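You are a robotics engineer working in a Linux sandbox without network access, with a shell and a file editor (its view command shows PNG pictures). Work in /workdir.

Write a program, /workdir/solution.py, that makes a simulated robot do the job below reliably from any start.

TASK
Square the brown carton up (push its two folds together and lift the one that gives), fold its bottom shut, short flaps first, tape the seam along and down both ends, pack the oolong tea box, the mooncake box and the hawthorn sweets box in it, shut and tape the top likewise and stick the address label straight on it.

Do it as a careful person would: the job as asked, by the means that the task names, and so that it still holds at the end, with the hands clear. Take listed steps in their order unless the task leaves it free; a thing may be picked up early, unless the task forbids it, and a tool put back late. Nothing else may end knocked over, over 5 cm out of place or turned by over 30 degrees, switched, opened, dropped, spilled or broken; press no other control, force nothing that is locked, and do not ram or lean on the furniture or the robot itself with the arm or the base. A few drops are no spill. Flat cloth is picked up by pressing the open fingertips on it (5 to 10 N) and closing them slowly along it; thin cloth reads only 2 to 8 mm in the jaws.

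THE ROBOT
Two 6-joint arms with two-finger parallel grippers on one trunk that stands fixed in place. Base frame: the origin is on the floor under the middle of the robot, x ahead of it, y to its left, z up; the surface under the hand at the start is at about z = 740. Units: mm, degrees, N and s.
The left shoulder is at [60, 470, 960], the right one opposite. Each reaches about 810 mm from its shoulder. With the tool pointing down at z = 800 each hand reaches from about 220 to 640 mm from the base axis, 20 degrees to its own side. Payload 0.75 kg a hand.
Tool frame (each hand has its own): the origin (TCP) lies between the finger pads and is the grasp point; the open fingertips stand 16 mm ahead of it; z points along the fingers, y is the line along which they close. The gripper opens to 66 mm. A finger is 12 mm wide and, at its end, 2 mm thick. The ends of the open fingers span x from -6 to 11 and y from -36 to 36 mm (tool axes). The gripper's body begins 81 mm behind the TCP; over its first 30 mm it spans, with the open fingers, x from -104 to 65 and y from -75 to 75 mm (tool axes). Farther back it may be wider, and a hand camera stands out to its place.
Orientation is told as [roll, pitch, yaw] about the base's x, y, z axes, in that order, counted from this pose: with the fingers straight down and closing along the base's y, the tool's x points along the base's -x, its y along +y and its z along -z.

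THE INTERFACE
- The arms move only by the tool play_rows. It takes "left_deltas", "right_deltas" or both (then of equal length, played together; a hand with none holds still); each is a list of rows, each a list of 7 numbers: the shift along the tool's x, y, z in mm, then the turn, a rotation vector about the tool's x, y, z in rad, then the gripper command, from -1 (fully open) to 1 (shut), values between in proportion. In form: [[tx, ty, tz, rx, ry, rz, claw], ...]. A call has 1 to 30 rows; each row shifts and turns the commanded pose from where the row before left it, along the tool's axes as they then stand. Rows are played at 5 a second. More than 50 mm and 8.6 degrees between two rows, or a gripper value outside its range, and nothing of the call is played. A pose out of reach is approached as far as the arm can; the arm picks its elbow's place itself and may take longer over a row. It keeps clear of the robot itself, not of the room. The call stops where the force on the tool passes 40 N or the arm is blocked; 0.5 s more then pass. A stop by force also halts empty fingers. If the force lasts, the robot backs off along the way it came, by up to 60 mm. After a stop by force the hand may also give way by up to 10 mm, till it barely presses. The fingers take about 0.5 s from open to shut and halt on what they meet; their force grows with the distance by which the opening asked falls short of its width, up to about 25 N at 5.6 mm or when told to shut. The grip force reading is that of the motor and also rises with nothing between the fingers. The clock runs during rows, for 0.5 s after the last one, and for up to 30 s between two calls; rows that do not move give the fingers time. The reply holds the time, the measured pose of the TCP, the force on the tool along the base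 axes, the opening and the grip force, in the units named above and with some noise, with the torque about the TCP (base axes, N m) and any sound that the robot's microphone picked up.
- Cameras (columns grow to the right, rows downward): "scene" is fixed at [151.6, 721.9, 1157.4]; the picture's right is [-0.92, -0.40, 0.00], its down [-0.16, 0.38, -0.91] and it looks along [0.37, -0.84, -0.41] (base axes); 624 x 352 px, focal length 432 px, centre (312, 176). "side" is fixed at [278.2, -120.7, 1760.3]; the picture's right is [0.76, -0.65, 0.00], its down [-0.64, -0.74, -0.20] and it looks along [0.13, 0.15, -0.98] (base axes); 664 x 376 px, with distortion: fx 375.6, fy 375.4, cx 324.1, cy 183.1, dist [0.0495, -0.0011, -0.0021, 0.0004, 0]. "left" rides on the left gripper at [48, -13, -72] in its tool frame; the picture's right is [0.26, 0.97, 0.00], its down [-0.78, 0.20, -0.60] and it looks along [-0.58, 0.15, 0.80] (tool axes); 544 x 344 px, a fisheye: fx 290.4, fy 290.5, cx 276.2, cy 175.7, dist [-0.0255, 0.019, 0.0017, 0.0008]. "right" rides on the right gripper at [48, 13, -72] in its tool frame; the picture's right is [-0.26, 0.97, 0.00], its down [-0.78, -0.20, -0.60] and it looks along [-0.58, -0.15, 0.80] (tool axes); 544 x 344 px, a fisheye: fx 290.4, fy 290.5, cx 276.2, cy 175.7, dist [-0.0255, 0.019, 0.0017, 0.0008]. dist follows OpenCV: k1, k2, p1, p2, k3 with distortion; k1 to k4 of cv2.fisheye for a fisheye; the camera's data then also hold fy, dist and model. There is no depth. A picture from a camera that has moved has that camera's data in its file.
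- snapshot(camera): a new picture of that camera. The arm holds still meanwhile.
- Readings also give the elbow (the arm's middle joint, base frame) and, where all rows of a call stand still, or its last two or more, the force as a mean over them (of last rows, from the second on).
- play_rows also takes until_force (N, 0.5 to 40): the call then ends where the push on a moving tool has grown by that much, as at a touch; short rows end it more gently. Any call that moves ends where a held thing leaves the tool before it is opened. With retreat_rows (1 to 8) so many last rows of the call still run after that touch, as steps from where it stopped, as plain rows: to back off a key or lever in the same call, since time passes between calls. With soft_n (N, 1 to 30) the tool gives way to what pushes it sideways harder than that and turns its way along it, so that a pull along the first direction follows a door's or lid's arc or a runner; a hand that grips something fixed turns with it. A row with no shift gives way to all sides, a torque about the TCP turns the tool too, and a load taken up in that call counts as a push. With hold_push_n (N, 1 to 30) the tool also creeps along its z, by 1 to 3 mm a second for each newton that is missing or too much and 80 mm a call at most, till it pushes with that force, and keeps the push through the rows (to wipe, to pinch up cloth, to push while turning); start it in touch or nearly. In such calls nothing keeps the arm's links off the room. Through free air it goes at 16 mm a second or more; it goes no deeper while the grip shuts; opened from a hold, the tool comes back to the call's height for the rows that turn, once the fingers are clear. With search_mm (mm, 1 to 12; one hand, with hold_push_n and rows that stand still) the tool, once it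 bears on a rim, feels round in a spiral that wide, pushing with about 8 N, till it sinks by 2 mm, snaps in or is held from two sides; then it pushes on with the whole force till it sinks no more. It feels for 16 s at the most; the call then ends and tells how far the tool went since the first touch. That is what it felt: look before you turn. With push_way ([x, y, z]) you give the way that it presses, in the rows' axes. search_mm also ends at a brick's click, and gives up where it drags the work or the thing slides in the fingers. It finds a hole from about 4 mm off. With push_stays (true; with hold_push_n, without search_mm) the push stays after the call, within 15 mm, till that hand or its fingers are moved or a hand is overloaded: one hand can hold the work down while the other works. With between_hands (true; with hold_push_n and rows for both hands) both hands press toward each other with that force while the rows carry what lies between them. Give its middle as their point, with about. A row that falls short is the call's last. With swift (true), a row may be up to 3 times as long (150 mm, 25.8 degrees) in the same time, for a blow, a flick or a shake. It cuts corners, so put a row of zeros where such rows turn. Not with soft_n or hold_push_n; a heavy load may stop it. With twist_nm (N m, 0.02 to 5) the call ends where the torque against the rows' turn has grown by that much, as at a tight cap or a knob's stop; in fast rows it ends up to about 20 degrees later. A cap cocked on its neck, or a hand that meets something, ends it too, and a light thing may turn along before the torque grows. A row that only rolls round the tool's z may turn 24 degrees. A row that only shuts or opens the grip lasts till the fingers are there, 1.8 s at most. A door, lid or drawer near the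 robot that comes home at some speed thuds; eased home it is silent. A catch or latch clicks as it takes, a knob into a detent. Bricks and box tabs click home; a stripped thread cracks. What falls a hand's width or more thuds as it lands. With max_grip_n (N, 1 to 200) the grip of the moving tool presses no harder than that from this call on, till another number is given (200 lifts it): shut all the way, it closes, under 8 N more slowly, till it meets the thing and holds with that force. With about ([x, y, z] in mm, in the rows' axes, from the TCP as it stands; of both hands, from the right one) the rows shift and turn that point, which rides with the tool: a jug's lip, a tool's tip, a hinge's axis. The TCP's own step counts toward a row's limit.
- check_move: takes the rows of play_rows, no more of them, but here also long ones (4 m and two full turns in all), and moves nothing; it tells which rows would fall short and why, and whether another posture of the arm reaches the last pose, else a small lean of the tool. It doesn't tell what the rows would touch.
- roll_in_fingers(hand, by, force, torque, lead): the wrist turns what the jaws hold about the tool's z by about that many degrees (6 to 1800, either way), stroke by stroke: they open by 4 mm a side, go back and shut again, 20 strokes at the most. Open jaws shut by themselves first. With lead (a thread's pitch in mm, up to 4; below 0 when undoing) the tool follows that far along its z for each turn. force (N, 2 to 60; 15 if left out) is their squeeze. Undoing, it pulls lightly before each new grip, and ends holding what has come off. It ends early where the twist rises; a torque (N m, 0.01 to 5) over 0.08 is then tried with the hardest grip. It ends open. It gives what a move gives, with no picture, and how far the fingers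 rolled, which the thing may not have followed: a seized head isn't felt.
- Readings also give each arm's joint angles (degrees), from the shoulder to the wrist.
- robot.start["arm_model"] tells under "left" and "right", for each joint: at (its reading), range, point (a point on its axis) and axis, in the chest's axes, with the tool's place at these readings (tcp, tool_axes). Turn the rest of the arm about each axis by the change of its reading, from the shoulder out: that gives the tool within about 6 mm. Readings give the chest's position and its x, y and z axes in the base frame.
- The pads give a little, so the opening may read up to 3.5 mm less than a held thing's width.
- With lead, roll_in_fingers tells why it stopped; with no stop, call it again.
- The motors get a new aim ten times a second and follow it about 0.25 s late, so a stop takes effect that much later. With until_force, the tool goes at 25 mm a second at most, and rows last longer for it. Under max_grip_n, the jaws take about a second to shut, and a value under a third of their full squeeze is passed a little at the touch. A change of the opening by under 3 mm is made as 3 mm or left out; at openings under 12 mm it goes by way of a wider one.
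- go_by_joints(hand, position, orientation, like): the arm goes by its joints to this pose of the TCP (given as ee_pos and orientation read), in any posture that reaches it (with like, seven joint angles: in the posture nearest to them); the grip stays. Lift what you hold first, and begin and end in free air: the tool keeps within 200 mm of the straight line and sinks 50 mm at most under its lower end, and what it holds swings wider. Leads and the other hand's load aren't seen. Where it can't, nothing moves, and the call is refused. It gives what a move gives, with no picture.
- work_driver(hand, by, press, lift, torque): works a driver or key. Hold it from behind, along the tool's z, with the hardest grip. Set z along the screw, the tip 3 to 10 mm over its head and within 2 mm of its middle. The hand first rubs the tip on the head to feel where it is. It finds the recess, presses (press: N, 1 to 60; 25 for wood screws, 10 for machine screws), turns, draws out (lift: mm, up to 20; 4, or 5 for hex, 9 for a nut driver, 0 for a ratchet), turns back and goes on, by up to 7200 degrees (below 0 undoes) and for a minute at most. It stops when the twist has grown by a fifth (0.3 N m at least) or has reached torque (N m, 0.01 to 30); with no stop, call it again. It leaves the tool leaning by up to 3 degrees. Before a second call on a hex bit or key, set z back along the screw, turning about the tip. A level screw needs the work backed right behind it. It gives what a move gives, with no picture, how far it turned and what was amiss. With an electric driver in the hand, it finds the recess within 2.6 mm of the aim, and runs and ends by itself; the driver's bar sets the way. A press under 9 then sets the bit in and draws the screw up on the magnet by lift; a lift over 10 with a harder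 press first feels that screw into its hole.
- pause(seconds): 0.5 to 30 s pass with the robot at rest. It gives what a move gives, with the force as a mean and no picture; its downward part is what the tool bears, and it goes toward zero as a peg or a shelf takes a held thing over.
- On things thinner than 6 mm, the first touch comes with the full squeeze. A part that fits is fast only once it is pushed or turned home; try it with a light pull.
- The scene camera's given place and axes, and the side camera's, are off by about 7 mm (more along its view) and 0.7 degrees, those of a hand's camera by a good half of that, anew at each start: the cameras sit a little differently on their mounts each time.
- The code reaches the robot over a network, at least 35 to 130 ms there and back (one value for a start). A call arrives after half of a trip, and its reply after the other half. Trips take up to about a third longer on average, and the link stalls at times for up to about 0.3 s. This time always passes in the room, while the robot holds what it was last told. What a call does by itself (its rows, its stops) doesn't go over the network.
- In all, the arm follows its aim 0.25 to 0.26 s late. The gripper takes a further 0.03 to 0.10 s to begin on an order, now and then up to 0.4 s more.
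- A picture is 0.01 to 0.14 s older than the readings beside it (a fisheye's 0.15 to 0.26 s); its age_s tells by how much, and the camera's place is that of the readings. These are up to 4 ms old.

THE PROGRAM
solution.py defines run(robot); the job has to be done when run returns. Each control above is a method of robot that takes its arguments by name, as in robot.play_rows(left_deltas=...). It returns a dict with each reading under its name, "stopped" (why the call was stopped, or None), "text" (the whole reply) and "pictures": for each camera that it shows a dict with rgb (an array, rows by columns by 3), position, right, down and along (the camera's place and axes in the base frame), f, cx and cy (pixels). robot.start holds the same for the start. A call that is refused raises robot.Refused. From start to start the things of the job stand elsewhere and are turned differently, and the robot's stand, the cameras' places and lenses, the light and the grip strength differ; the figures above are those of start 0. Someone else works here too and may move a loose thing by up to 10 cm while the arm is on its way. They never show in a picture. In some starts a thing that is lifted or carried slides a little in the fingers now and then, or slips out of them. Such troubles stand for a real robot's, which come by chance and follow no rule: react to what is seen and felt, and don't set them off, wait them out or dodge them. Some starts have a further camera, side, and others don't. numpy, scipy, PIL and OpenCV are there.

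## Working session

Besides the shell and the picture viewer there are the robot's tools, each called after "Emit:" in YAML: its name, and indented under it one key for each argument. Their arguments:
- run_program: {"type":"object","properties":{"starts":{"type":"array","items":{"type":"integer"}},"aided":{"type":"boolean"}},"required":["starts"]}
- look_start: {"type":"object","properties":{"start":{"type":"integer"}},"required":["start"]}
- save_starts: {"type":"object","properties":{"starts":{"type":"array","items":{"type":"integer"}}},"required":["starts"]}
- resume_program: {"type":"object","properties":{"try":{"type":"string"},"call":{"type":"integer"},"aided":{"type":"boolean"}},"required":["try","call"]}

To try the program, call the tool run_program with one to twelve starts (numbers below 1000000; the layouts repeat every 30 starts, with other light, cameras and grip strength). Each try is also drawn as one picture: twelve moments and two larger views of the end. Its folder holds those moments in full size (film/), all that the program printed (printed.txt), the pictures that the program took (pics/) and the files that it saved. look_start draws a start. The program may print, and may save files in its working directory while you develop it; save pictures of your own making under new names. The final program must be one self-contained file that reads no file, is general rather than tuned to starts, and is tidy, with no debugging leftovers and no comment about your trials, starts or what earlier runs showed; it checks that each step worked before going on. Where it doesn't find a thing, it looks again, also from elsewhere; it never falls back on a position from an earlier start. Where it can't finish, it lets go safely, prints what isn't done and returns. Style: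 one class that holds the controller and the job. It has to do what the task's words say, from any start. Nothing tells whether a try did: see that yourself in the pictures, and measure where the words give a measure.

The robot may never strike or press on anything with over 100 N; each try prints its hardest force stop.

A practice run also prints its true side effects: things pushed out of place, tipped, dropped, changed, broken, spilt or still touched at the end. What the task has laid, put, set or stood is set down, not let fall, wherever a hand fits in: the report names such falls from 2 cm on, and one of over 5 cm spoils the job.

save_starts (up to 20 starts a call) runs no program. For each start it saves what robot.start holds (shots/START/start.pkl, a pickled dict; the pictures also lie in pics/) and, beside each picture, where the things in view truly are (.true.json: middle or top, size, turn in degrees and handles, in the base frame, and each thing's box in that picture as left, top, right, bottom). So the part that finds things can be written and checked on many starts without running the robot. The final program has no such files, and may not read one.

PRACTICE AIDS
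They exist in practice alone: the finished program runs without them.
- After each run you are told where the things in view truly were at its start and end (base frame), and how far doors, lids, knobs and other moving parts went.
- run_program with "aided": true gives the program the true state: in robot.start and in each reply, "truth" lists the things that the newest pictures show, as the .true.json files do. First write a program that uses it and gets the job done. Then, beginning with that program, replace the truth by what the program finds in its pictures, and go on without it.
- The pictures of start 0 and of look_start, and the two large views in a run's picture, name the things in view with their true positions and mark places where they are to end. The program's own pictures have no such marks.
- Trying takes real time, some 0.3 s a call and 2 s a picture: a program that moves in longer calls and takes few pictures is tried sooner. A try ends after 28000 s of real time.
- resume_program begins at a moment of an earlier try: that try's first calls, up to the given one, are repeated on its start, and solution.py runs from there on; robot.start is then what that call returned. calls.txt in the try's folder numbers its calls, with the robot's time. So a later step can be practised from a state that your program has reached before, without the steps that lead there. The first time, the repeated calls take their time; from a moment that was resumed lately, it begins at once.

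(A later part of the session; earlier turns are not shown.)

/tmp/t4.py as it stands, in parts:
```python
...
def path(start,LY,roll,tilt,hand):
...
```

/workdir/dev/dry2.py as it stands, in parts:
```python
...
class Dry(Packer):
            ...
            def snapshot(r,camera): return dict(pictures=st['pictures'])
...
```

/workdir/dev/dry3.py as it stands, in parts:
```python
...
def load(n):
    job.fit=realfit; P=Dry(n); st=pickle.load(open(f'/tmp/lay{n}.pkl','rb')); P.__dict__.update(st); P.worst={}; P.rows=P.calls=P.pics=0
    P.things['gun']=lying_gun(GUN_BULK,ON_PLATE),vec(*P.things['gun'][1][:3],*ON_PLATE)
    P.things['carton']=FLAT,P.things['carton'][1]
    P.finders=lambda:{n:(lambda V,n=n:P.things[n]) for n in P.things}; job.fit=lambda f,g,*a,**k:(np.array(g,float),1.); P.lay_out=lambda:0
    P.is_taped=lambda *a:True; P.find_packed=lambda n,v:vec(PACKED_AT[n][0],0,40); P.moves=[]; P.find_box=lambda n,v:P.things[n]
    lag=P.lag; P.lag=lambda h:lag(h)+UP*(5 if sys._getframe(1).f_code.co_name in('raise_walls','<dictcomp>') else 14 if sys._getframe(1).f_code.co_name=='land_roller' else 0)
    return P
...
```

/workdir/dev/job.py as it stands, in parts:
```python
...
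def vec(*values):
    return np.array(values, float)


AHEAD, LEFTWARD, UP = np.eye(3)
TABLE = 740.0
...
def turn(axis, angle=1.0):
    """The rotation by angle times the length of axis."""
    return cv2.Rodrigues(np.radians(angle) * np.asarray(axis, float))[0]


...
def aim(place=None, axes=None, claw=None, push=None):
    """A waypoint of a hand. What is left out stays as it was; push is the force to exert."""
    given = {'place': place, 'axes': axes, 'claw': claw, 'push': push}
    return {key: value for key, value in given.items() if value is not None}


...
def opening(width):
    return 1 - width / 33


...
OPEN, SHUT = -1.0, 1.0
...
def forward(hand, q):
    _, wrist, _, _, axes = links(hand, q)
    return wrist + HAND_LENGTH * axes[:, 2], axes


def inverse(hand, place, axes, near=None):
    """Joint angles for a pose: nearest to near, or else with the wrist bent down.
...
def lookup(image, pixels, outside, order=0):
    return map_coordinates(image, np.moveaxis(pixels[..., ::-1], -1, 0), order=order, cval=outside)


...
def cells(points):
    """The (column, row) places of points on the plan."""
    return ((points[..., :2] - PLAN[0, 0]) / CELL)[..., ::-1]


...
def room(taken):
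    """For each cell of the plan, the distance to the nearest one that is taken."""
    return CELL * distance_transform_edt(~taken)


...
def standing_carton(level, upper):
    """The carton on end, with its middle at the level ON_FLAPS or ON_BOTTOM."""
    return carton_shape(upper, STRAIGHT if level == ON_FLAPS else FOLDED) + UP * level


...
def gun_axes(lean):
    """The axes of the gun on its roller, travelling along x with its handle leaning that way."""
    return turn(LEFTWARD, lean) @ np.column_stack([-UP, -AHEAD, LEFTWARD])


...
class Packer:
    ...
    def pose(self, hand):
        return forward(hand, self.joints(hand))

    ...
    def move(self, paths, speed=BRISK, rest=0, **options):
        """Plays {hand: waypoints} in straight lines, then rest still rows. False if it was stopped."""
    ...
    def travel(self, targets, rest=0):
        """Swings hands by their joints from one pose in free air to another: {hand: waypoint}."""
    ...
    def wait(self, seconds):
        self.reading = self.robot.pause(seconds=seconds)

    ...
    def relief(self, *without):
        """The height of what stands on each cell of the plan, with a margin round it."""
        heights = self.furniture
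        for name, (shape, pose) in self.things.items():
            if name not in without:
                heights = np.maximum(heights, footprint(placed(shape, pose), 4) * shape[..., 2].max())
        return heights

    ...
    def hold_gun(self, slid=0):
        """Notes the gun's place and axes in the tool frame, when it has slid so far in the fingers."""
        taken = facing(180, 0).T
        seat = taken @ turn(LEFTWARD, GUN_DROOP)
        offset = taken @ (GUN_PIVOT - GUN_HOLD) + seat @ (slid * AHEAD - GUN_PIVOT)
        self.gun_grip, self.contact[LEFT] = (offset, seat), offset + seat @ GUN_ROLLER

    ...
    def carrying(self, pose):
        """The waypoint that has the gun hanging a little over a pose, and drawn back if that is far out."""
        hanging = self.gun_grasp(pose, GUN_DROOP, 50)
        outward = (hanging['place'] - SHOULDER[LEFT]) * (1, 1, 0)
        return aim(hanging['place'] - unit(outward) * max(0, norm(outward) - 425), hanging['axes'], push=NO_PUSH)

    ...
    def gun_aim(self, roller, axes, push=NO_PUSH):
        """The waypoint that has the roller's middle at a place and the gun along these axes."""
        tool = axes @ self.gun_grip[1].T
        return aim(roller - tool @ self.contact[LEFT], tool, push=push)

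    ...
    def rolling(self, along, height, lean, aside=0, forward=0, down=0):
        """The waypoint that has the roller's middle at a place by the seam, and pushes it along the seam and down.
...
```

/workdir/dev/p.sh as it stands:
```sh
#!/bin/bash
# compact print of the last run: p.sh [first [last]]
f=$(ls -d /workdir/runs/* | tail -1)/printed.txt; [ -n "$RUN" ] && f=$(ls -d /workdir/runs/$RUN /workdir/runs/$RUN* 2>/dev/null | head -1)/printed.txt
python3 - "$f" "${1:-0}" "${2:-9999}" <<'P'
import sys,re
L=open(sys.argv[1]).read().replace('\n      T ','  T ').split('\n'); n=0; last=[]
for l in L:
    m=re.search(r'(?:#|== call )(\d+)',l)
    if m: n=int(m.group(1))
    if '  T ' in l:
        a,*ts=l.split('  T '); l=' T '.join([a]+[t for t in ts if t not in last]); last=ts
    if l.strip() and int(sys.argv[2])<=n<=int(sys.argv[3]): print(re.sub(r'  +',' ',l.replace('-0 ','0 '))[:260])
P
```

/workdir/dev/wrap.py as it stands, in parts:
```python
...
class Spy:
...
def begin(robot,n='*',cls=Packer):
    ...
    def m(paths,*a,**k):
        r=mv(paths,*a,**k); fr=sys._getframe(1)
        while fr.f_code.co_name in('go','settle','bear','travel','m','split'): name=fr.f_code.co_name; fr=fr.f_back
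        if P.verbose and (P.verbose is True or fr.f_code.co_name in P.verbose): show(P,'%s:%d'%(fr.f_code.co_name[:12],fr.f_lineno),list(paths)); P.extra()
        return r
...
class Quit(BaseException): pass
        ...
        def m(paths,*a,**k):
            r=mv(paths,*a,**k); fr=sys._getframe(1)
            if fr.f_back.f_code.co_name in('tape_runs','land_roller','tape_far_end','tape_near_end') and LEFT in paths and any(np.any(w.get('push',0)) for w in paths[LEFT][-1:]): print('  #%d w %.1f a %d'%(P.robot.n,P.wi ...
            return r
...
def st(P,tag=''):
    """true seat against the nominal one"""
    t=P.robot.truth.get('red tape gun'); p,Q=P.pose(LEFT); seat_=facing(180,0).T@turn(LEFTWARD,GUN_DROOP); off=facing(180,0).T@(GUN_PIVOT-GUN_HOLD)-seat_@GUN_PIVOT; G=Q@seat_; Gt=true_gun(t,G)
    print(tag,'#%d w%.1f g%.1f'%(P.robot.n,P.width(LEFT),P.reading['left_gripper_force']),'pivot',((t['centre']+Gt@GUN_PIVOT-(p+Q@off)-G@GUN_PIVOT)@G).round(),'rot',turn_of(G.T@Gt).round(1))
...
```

View /workdir/runs/114_start5/film.png

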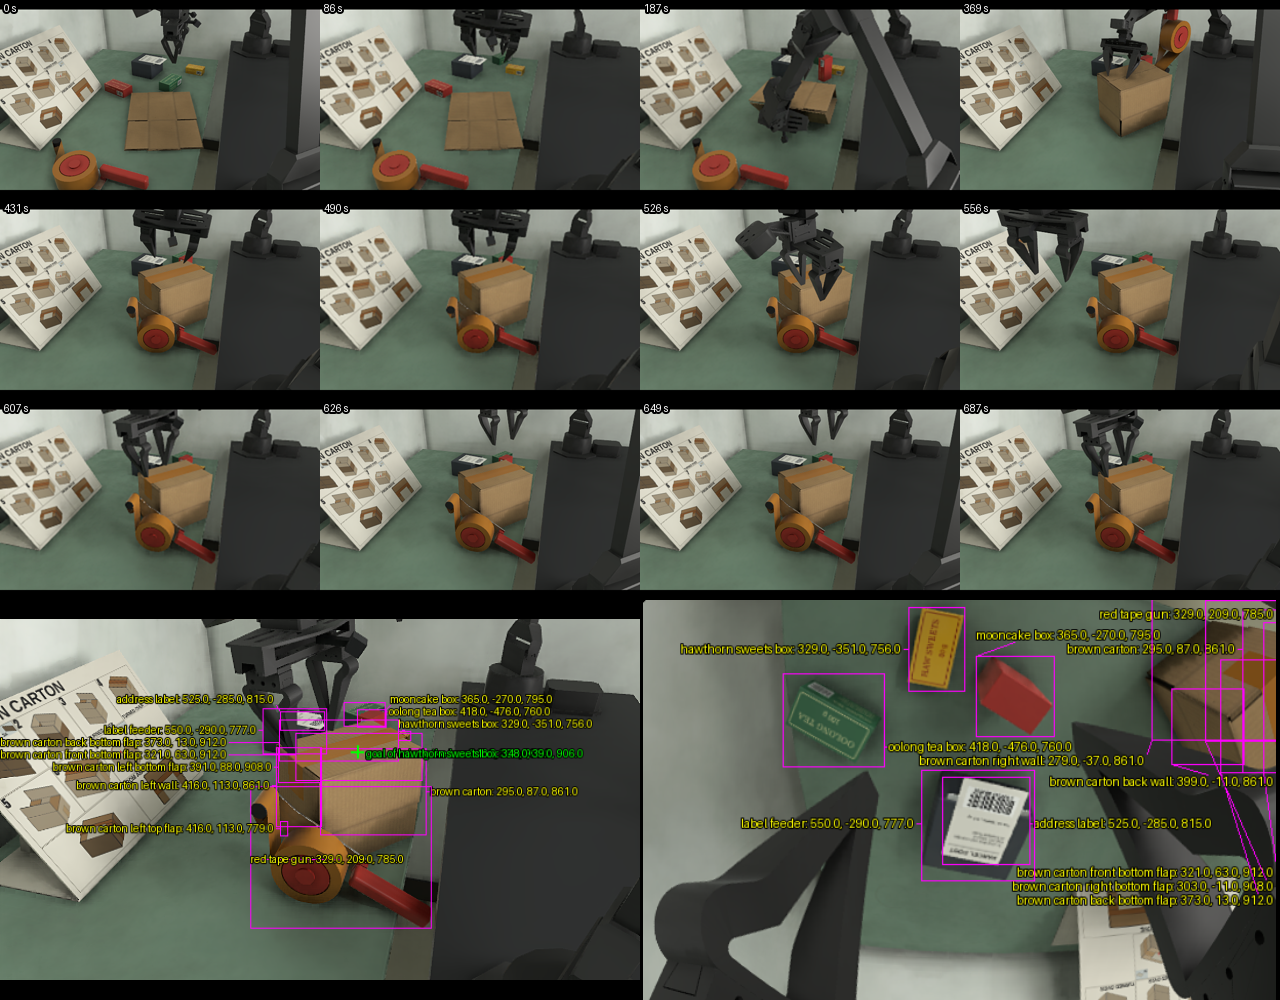

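```bash
cd /workdir; cat > /tmp/a.py <<'E'
import sys; sys.path.insert(0,'/workdir/dev')
from dry3 import *
for n in (5,7):
    P=load(n); P.level=ON_FLAPS; P.things['carton']=(standing_carton(ON_FLAPS,FOLDED),vec(345,35,45,90,90,90,90)); P.hold_gun()
    a=P.rolling(190,40,25); b=P.carrying(P.things['gun'][1]); qa,qb=[inverse(LEFT,w['place'],w['axes']) for w in(a,b)]
    rel=P.relief('gun',*BOXES); sp=room(rel>10)
    for t in np.linspace(0,1,13):
        p,Q=forward(LEFT,qa+t*(qb-qa)); f=lambda x:p+Q@(P.gun_grip[0]+P.gun_grip[1]@x)
        X=np.array([f(x) for x in GUN_BULK.reshape(-1,3)])
        print(n,'%.2f'%t,p.round(),'roller',f(GUN_ROLLER).round(),'hub',f(vec(35,8,0)).round(),'clear %.0f'%(X[:,2]-740-lookup(rel,cells(X),0)).min(),'side %.0f'%lookup(sp,cells(f(GUN_ROLLER)[None]),0)[0],'x',(Q@P.gun_grip[1])[:,0].round(2),'closing z %.2f'%Q[2,1])
E
python3 /tmp/a.py; sed -n 232,241p runs/114_start5/calls.txt
```

```text
5 0.00 [ 538.  187. 1145.] roller [491. 157. 955.] hub [ 486.  152. 1076.] clear 198 side 82 x [-0.3 -0.3 -0.9] closing z -0.42
5 0.08 [ 538.  200. 1123.] roller [514. 199. 927.] hub [ 491.  181. 1045.] clear 171 side 127 x [-0.2 -0.1 -1. ] closing z -0.26
5 0.17 [ 537.  213. 1102.] roller [537. 239. 906.] hub [ 498.  211. 1018.] clear 151 side 158 x [-0.1  0.  -1. ] closing z -0.10
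5 0.25 [ 535.  228. 1082.] roller [560. 275. 891.] hub [505. 241. 994.] clear 133 side 115 x [-0.   0.1 -1. ] closing z 0.05
5 0.33 [ 532.  242. 1062.] roller [583. 305. 882.] hub [513. 270. 975.] clear 116 side 81 x [ 0.1  0.2 -1. ] closing z 0.16
5 0.42 [ 527.  258. 1043.] roller [604. 328. 875.] hub [522. 297. 959.] clear 104 side 53 x [ 0.2  0.3 -0.9] closing z 0.24
5 0.50 [ 522.  273. 1026.] roller [622. 344. 871.] hub [530. 321. 946.] clear 95 side 38 x [ 0.4  0.3 -0.9] closing z 0.28
5 0.58 [ 516.  289. 1009.] roller [637. 353. 866.] hub [537. 342. 936.] clear 88 side 37 x [ 0.5  0.3 -0.8] closing z 0.29
5 0.67 [509. 306. 993.] roller [646. 356. 860.] hub [544. 359. 926.] clear 81 side 43 x [ 0.6  0.3 -0.8] closing z 0.26
5 0.75 [501. 322. 978.] roller [649. 353. 852.] hub [549. 373. 917.] clear 74 side 45 x [ 0.6  0.3 -0.7] closing z 0.21
5 0.83 [493. 339. 965.] roller [646. 347. 840.] hub [551. 383. 907.] clear 65 side 45 x [ 0.7  0.2 -0.7] closing z 0.14
5 0.92 [483. 356. 952.] roller [634. 339. 826.] hub [550. 390. 897.] clear 54 side 47 x [ 0.7  0.1 -0.7] closing z 0.07
5 1.00 [474. 372. 941.] roller [615. 331. 809.] hub [545. 395. 886.] clear 40 side 48 x [ 0.7 -0.1 -0.7] closing z 0.00
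7 0.00 [ 538.  187. 1145.] roller [491. 157. 955.] hub [ 486.  152. 1076.] clear 198 side 82 x [-0.3 -0.3 -0.9] closing z -0.42
7 0.08 [ 536.  198. 1123.] roller [509. 196. 927.] hub [ 489.  177. 1046.] clear 171 side 88 x [-0.2 -0.2 -1. ] closing z -0.27
7 0.17 [ 534.  209. 1102.] roller [527. 232. 906.] hub [ 493.  204. 1019.] clear 150 side 59 x [-0.1 -0.  -1. ] closing z -0.13
7 0.25 [ 531.  221. 1082.] roller [545. 266. 890.] hub [497. 231. 996.] clear 134 side 41 x [-0.1  0.1 -1. ] closing z -0.00
7 0.33 [ 527.  234. 1062.] roller [563. 296. 878.] hub [502. 258. 976.] clear 115 side 56 x [ 0.1  0.2 -1. ] closing z 0.10
7 0.42 [ 521.  248. 1043.] roller [580. 320. 869.] hub [507. 284. 959.] clear 101 side 75 x [ 0.1  0.3 -0.9] closing z 0.18
7 0.50 [ 515.  261. 1025.] roller [596. 339. 863.] hub [512. 308. 945.] clear 90 side 74 x [ 0.3  0.4 -0.9] closing z 0.23
7 0.58 [ 508.  276. 1009.] roller [609. 352. 857.] hub [517. 329. 933.] clear 82 side 74 x [ 0.4  0.4 -0.8] closing z 0.25
7 0.67 [501. 290. 993.] roller [620. 360. 851.] hub [522. 347. 923.] clear 75 side 79 x [ 0.5  0.4 -0.8] closing z 0.23
7 0.75 [493. 305. 978.] roller [626. 362. 844.] hub [526. 363. 913.] clear 68 side 80 x [ 0.5  0.4 -0.8] closing z 0.20
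7 0.83 [484. 321. 965.] roller [627. 361. 835.] hub [528. 375. 904.] clear 60 side 86 x [ 0.6  0.3 -0.7] closing z 0.14
7 0.92 [474. 336. 952.] roller [622. 356. 823.] hub [529. 385. 895.] clear 51 side 84 x [ 0.7  0.2 -0.7] closing z 0.07
7 1.00 [465. 352. 941.] roller [612. 351. 809.] hub [527. 392. 886.] clear 40 side 77 x [ 0.7  0.1 -0.7] closing z -0.00
232 392.3 s play_rows
233 394.3 s play_rows
234 399.4 s play_rows
235 403.4 s play_rows
236 403.5 s snapshot
237 406.5 s play_rows
238 408.1 s play_rows
239 409.8 s play_rows
240 413.3 s play_rows
241 414.9 s pause
```

```bash
cd /workdir; cat > solution.py <<'E'
import sys; sys.path.insert(0,'/workdir/dev')
from wrap import *
def run(robot):
    P=begin(robot,157); P.hold_gun(); P.goal[LEFT]['claw']=SHUT; P.goal[RIGHT]['claw']=opening(60)
    shots=[]
    def s(tag):
        shots.append(P.robot.snapshot(camera='left')['pictures']['left']['rgb']); P.robot.snapshot(camera='scene'); st(P,tag)
    s('start'); P.wait(5); s('waited')
    b=P.carrying(P.things['gun'][1]); qa,qb=P.goal[LEFT]['q'],inverse(LEFT,b['place'],b['axes'])
    for t in np.linspace(0,1,7)[1:]:
        ok=P.move({LEFT:[aim(*forward(LEFT,qa+t*(qb-qa)))]},rest=1); s('%.2f'%t)
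        if not ok: break
    cv2.imwrite('/workdir/v/m.png',np.hstack([x[...,::-1] for x in (shots[0],shots[-2])]))
E
```

```text
(no output)
```

Emit:
resume_program:
  try: "114_start5"
  call: 239
  aided: true

```text
start 5: the program ran to its end; ended at 422 s after 14 calls; force stops 0; side effects: none; picture: runs/115_start5/film.png
truly, at the start (base frame, mm): brown carton middle [365.0, 127.0, 742.0], turned -73.0 degrees; oolong tea box middle [412.0, -178.0, 760.0], turned -109.0 degrees; brown carton inside top [322.0, 114.0, 813.0], turned -73.0 degrees; mooncake box middle [616.0, -77.0, 758.0], turned 160.0 degrees; hawthorn sweets box middle [329.0, -351.0, 756.0], turned 171.0 degrees; address label middle [525.0, -285.0, 815.0], turned -101.0 degrees; brown carton left wall middle [356.0, 156.0, 748.0], turned to 2.0 degrees (shut 90.0, open 0.0); brown carton left bottom flap middle [277.0, 132.0, 748.0], turned to 0.0 degrees (shut 90.0, open 0.0); brown carton back bottom flap middle [324.0, -32.0, 751.0], turned to 0.0 degrees (shut 90.0, open 0.0); brown carton front bottom flap middle [282.0, 102.0, 742.0], turned to 0.0 degrees (shut 90.0, open 0.0); brown carton back wall middle [406.0, -6.0, 751.0], turned to 178.0 degrees (shut 90.0, open 0.0); label feeder middle [550.0, -290.0, 777.0], turned -101.0 degrees; brown carton left top flap middle [434.0, 181.0, 748.0], turned to 0.0 degrees (shut 90.0, open 0.0); brown carton front top flap middle [447.0, 153.0, 742.0], turned to 0.0 degrees (shut 90.0, open 0.0); brown carton back top flap middle [489.0, 19.0, 751.0], turned to 0.0 degrees (shut 90.0, open 0.0); red tape gun middle [490.0, 383.0, 769.0], turned -4.0 degrees
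truly, at the end (base frame, mm): brown carton middle [293.0, 89.0, 861.0], turned -131.0 degrees; oolong tea box middle [418.0, -476.0, 760.0], turned -120.0 degrees; brown carton inside top [347.0, 42.0, 906.0], turned -131.0 degrees; mooncake box middle [365.0, -270.0, 795.0], turned -118.0 degrees; hawthorn sweets box middle [329.0, -351.0, 756.0], turned 171.0 degrees; address label middle [525.0, -285.0, 815.0], turned -101.0 degrees; brown carton right bottom flap middle [303.0, -10.0, 908.0], turned to 90.8 degrees (shut 90.0, open 0.0); brown carton back bottom flap middle [372.0, 16.0, 912.0], turned to 90.4 degrees (shut 90.0, open 0.0); brown carton front bottom flap middle [320.0, 66.0, 912.0], turned to 90.4 degrees (shut 90.0, open 0.0); brown carton right wall middle [279.0, -36.0, 861.0], turned to 88.7 degrees (shut 90.0, open 0.0); brown carton left bottom flap middle [389.0, 91.0, 908.0], turned to 90.5 degrees (shut 90.0, open 0.0); brown carton back wall middle [399.0, -8.0, 861.0], turned to 91.3 degrees (shut 90.0, open 0.0); brown carton left wall middle [414.0, 117.0, 861.0], turned to 88.7 degrees (shut 90.0, open 0.0); brown carton right top flap middle [279.0, -36.0, 779.0], turned to 0.0 degrees (shut 90.0, open 0.0); brown carton back top flap middle [399.0, -7.0, 775.0], turned to 1.3 degrees (shut 90.0, open 0.0); brown carton front top flap middle [294.0, 89.0, 775.0], turned to 1.5 degrees (shut 90.0, open 0.0)
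truly, parts that move: brown carton left wall turns from 90 (shut) to 0 (open) degrees: 2 at the start, 2 to 135 on the way, 88.7 at the end; brown carton left bottom flap turns from 90 (shut) to 0 (open) degrees: 0 at the start, 0 to 143.8 on the way, 90.5 at the end; brown carton back bottom flap turns from 90 (shut) to 0 (open) degrees: 0 at the start, -9.5 to 90.4 on the way, 90.4 at the end; brown carton front bottom flap turns from 90 (shut) to 0 (open) degrees: 0 at the start, -0.1 to 90.4 on the way, 90.4 at the end; brown carton back wall turns from 90 (shut) to 0 (open) degrees: 178 at the start, 45 to 178 on the way, 91.3 at the end; brown carton left top flap turns from 90 (shut) to 0 (open) degrees: 0 at the start, 0 to 0 on the way, -0 at the end; brown carton front top flap turns from 90 (shut) to 0 (open) degrees: 0 at the start, -0.5 to 3 on the way, 1.5 at the end; brown carton back top flap turns from 90 (shut) to 0 (open) degrees: 0 at the start, 0 to 3.3 on the way, 1.3 at the end
start #159 w22.5 g26.5 pivot [6. 0. 7.] rot [ 0.1  0.1 -5.9]
waited #162 w22.5 g26.3 pivot [6. 0. 7.] rot [-0.1  0.  -5.7]
0.17 #165 w22.3 g26.0 pivot [ 7. -1.  8.] rot [-4.9 -0.7 -5.6]
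0.33 #168 w22.1 g25.1 pivot [6. 1. 7.] rot [-1.6 -0.5 -5.7]
   !!#169 ['heard: thud', 'stopped in row 5 (left hand): the held thing left the tool; the commanded pose is now the measured one']
0.50 #171 w0.0 g19.7 pivot [ 175.  227. -109.] rot [-115.4   39.4  -67.6]
```

```bash
cd /workdir; ls runs/115_start5/pics/*.png | tail -6; python3 - <<'E'
import cv2,glob,numpy as np
f=sorted(glob.glob('/workdir/runs/115_start5/pics/*.png'))[-4:]
ims=[cv2.resize(cv2.imread(x),(560,330)) for x in f]
cv2.imwrite('/workdir/v/m.png',np.vstack([np.hstack(ims[:2]),np.hstack(ims[2:])]))
E
```

```text
runs/115_start5/pics/284_left.png
runs/115_start5/pics/285_scene.png
runs/115_start5/pics/287_left.png
runs/115_start5/pics/288_scene.png
runs/115_start5/pics/290_left.png
runs/115_start5/pics/291_scene.png
```

View /workdir/v/m.png

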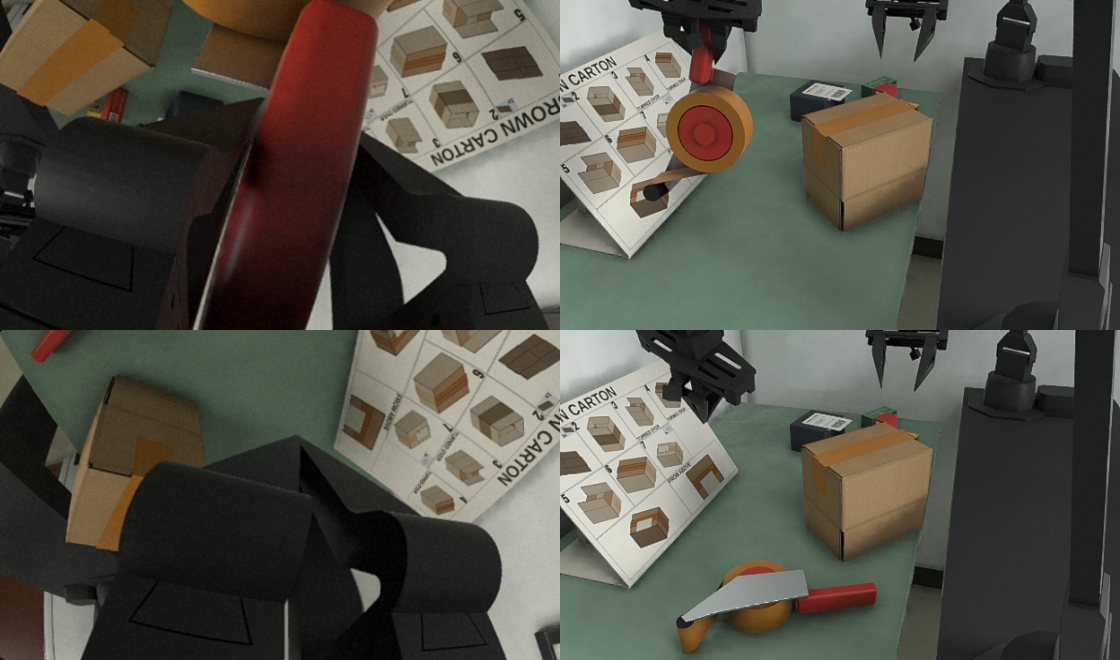

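```bash
cd /workdir; cat > solution.py <<'E'
import sys; sys.path.insert(0,'/workdir/dev')
from wrap import *
def run(robot):
    P=begin(robot,157); P.hold_gun(); P.goal[LEFT]['claw']=SHUT; P.goal[RIGHT]['claw']=opening(60)
    def s(tag):
        P.robot.snapshot(camera='left'); P.robot.snapshot(camera='scene'); st(P,tag+' %s cz %.2f'%(P.pose(LEFT)[0].round(),P.pose(LEFT)[1][2,1]))
    def mv(w,tag):
        ok=P.move({LEFT:[w]},rest=1); s(tag)
        if not ok: raise Quit
    try:
        mv(P.rolling(190,40,0),'upright')
        P.travel({LEFT:P.gun_aim(vec(450,300,TABLE+140),turn(UP,85)@gun_axes(0))}); s('ready')
        P.travel({LEFT:P.gun_aim(vec(520,380,TABLE+70),turn(UP,90)@gun_axes(0))}); s('ready2')
        b=P.carrying(P.things['gun'][1]); P.travel({LEFT:b}); s('carry')
        for a in (-10,-20,0,8,16,24,32):
            mv(aim(axes=b['axes']@turn(AHEAD,a)),'side %d'%a)
    except (Quit,RuntimeError) as e: print('lost',e)
    print('\n'*3000)
E
```

```text
(no output)
```

Emit:
resume_program:
  try: "114_start5"
  call: 239
  aided: true

```text
start 5: the program ran to its end; ended at 423 s after 13 calls; force stops 0; side effects: pc gun is still touched; picture: runs/116_start5/film.png
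truly, at the start (base frame, mm): brown carton middle [365.0, 127.0, 742.0], turned -73.0 degrees; oolong tea box middle [412.0, -178.0, 760.0], turned -109.0 degrees; brown carton inside top [322.0, 114.0, 813.0], turned -73.0 degrees; mooncake box middle [616.0, -77.0, 758.0], turned 160.0 degrees; hawthorn sweets box middle [329.0, -351.0, 756.0], turned 171.0 degrees; address label middle [525.0, -285.0, 815.0], turned -101.0 degrees; brown carton left wall middle [356.0, 156.0, 748.0], turned to 2.0 degrees (shut 90.0, open 0.0); brown carton left bottom flap middle [277.0, 132.0, 748.0], turned to 0.0 degrees (shut 90.0, open 0.0); brown carton back bottom flap middle [324.0, -32.0, 751.0], turned to 0.0 degrees (shut 90.0, open 0.0); brown carton front bottom flap middle [282.0, 102.0, 742.0], turned to 0.0 degrees (shut 90.0, open 0.0); brown carton back wall middle [406.0, -6.0, 751.0], turned to 178.0 degrees (shut 90.0, open 0.0); label feeder middle [550.0, -290.0, 777.0], turned -101.0 degrees; brown carton left top flap middle [434.0, 181.0, 748.0], turned to 0.0 degrees (shut 90.0, open 0.0); brown carton front top flap middle [447.0, 153.0, 742.0], turned to 0.0 degrees (shut 90.0, open 0.0); brown carton back top flap middle [489.0, 19.0, 751.0], turned to 0.0 degrees (shut 90.0, open 0.0); red tape gun middle [490.0, 383.0, 769.0], turned -4.0 degrees
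truly, at the end (base frame, mm): brown carton middle [293.0, 89.0, 861.0], turned -131.0 degrees; oolong tea box middle [418.0, -476.0, 760.0], turned -120.0 degrees; brown carton inside top [347.0, 42.0, 906.0], turned -131.0 degrees; mooncake box middle [365.0, -270.0, 795.0], turned -118.0 degrees; hawthorn sweets box middle [329.0, -351.0, 756.0], turned 171.0 degrees; address label middle [525.0, -285.0, 815.0], turned -101.0 degrees; red tape gun middle [526.0, 387.0, 911.0], turned -9.0 degrees; brown carton right bottom flap middle [303.0, -9.0, 908.0], turned to 90.8 degrees (shut 90.0, open 0.0); brown carton back bottom flap middle [372.0, 16.0, 912.0], turned to 90.4 degrees (shut 90.0, open 0.0); brown carton front bottom flap middle [320.0, 66.0, 912.0], turned to 90.4 degrees (shut 90.0, open 0.0); brown carton right wall middle [279.0, -36.0, 861.0], turned to 88.7 degrees (shut 90.0, open 0.0); brown carton left bottom flap middle [389.0, 91.0, 908.0], turned to 90.5 degrees (shut 90.0, open 0.0); brown carton back wall middle [399.0, -8.0, 861.0], turned to 91.3 degrees (shut 90.0, open 0.0); brown carton left wall middle [413.0, 117.0, 861.0], turned to 88.7 degrees (shut 90.0, open 0.0); brown carton right top flap middle [279.0, -36.0, 779.0], turned to 0.0 degrees (shut 90.0, open 0.0); brown carton back top flap middle [399.0, -7.0, 775.0], turned to 1.3 degrees (shut 90.0, open 0.0)
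truly, parts that move: brown carton left wall turns from 90 (shut) to 0 (open) degrees: 2 at the start, 2 to 88.7 on the way, 88.7 at the end; brown carton left bottom flap turns from 90 (shut) to 0 (open) degrees: 0 at the start, 0 to 90.5 on the way, 90.5 at the end; brown carton back bottom flap turns from 90 (shut) to 0 (open) degrees: 0 at the start, 0 to 90.4 on the way, 90.4 at the end; brown carton front bottom flap turns from 90 (shut) to 0 (open) degrees: 0 at the start, 0 to 90.4 on the way, 90.4 at the end; brown carton back wall turns from 90 (shut) to 0 (open) degrees: 178 at the start, 91.3 to 178 on the way, 91.3 at the end; brown carton left top flap turns from 90 (shut) to 0 (open) degrees: 0 at the start, 0 to 0 on the way, 0 at the end; brown carton front top flap turns from 90 (shut) to 0 (open) degrees: 0 at the start, 0 to 0 on the way, 0 at the end; brown carton back top flap turns from 90 (shut) to 0 (open) degrees: 0 at the start, 0 to 1.3 on the way, 1.3 at the end
```

```bash
cd /workdir; dev/p.sh
```

```text
upright [ 414. 223. 1175.] cz -0.02 #160 w22.1 g24.9 pivot [ 6. -1. 6.] rot [ 4.3 0.8 -5.5]
ready [ 459. 268. 1077.] cz -0.00 #164 w22.1 g25.5 pivot [ 7. -3. 6.] rot [-0.3 0.3 -5.1]
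ready2 [ 532. 349. 1008.] cz 0.00 #167 w22.1 g25.1 pivot [ 6. -3. 6.] rot [ 0.1 0.3 -5.2]
carry [475. 374. 944.] cz 0.00 #170 w21.8 g24.9 pivot [ 4. -2. 4.] rot [-14.7 -2.1 -4.2]
lost the left hand does not reach [474. 375. 941.]
```

```bash
cd /workdir; ls; ls dev dev/src; wc -l dev/src/*.py; cat solution.py | head -30
```

```text
dev
pics
runs
shots
solution.py
start0
v
dev:
__pycache__
build.py
cal.py
camerr.py
d.sh
design.py
dry.py
dry2.py
dry3.py
ed.py
errfit.py
geo.py
job.py
lay.py
lay2.py
lib.py
mont.py
p.sh
pnp.py
pre.py
reach.py
s.sh
sq.py
src
src_105
st
st2
st2_old
t.py
tl.py
tp.py
viz.py
wrap.py

dev/src:
00_base.py
10_vision.py
20_things.py
30_core.py
40_table.py
50_carton.py
60_tape.py
70_pack.py
80_label.py
90_job.py
   192 dev/src/00_base.py
   244 dev/src/10_vision.py
   109 dev/src/20_things.py
   313 dev/src/30_core.py
   286 dev/src/40_table.py
   299 dev/src/50_carton.py
   296 dev/src/60_tape.py
    69 dev/src/70_pack.py
    66 dev/src/80_label.py
    77 dev/src/90_job.py
  1951 total
import sys; sys.path.insert(0,'/workdir/dev')
from wrap import *
def run(robot):
    P=begin(robot,157); P.hold_gun(); P.goal[LEFT]['claw']=SHUT; P.goal[RIGHT]['claw']=opening(60)
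    def s(tag):
        P.robot.snapshot(camera='left'); P.robot.snapshot(camera='scene'); st(P,tag+' %s cz %.2f'%(P.pose(LEFT)[0].round(),P.pose(LEFT)[1][2,1]))
    def mv(w,tag):
        ok=P.move({LEFT:[w]},rest=1); s(tag)
        if not ok: raise Quit
    try:
        mv(P.rolling(190,40,0),'upright')
        P.travel({LEFT:P.gun_aim(vec(450,300,TABLE+140),turn(UP,85)@gun_axes(0))}); s('ready')
        P.travel({LEFT:P.gun_aim(vec(520,380,TABLE+70),turn(UP,90)@gun_axes(0))}); s('ready2')
        b=P.carrying(P.things['gun'][1]); P.travel({LEFT:b}); s('carry')
        for a in (-10,-20,0,8,16,24,32):
            mv(aim(axes=b['axes']@turn(AHEAD,a)),'side %d'%a)
    except (Quit,RuntimeError) as e: print('lost',e)
    print('\n'*3000)
```

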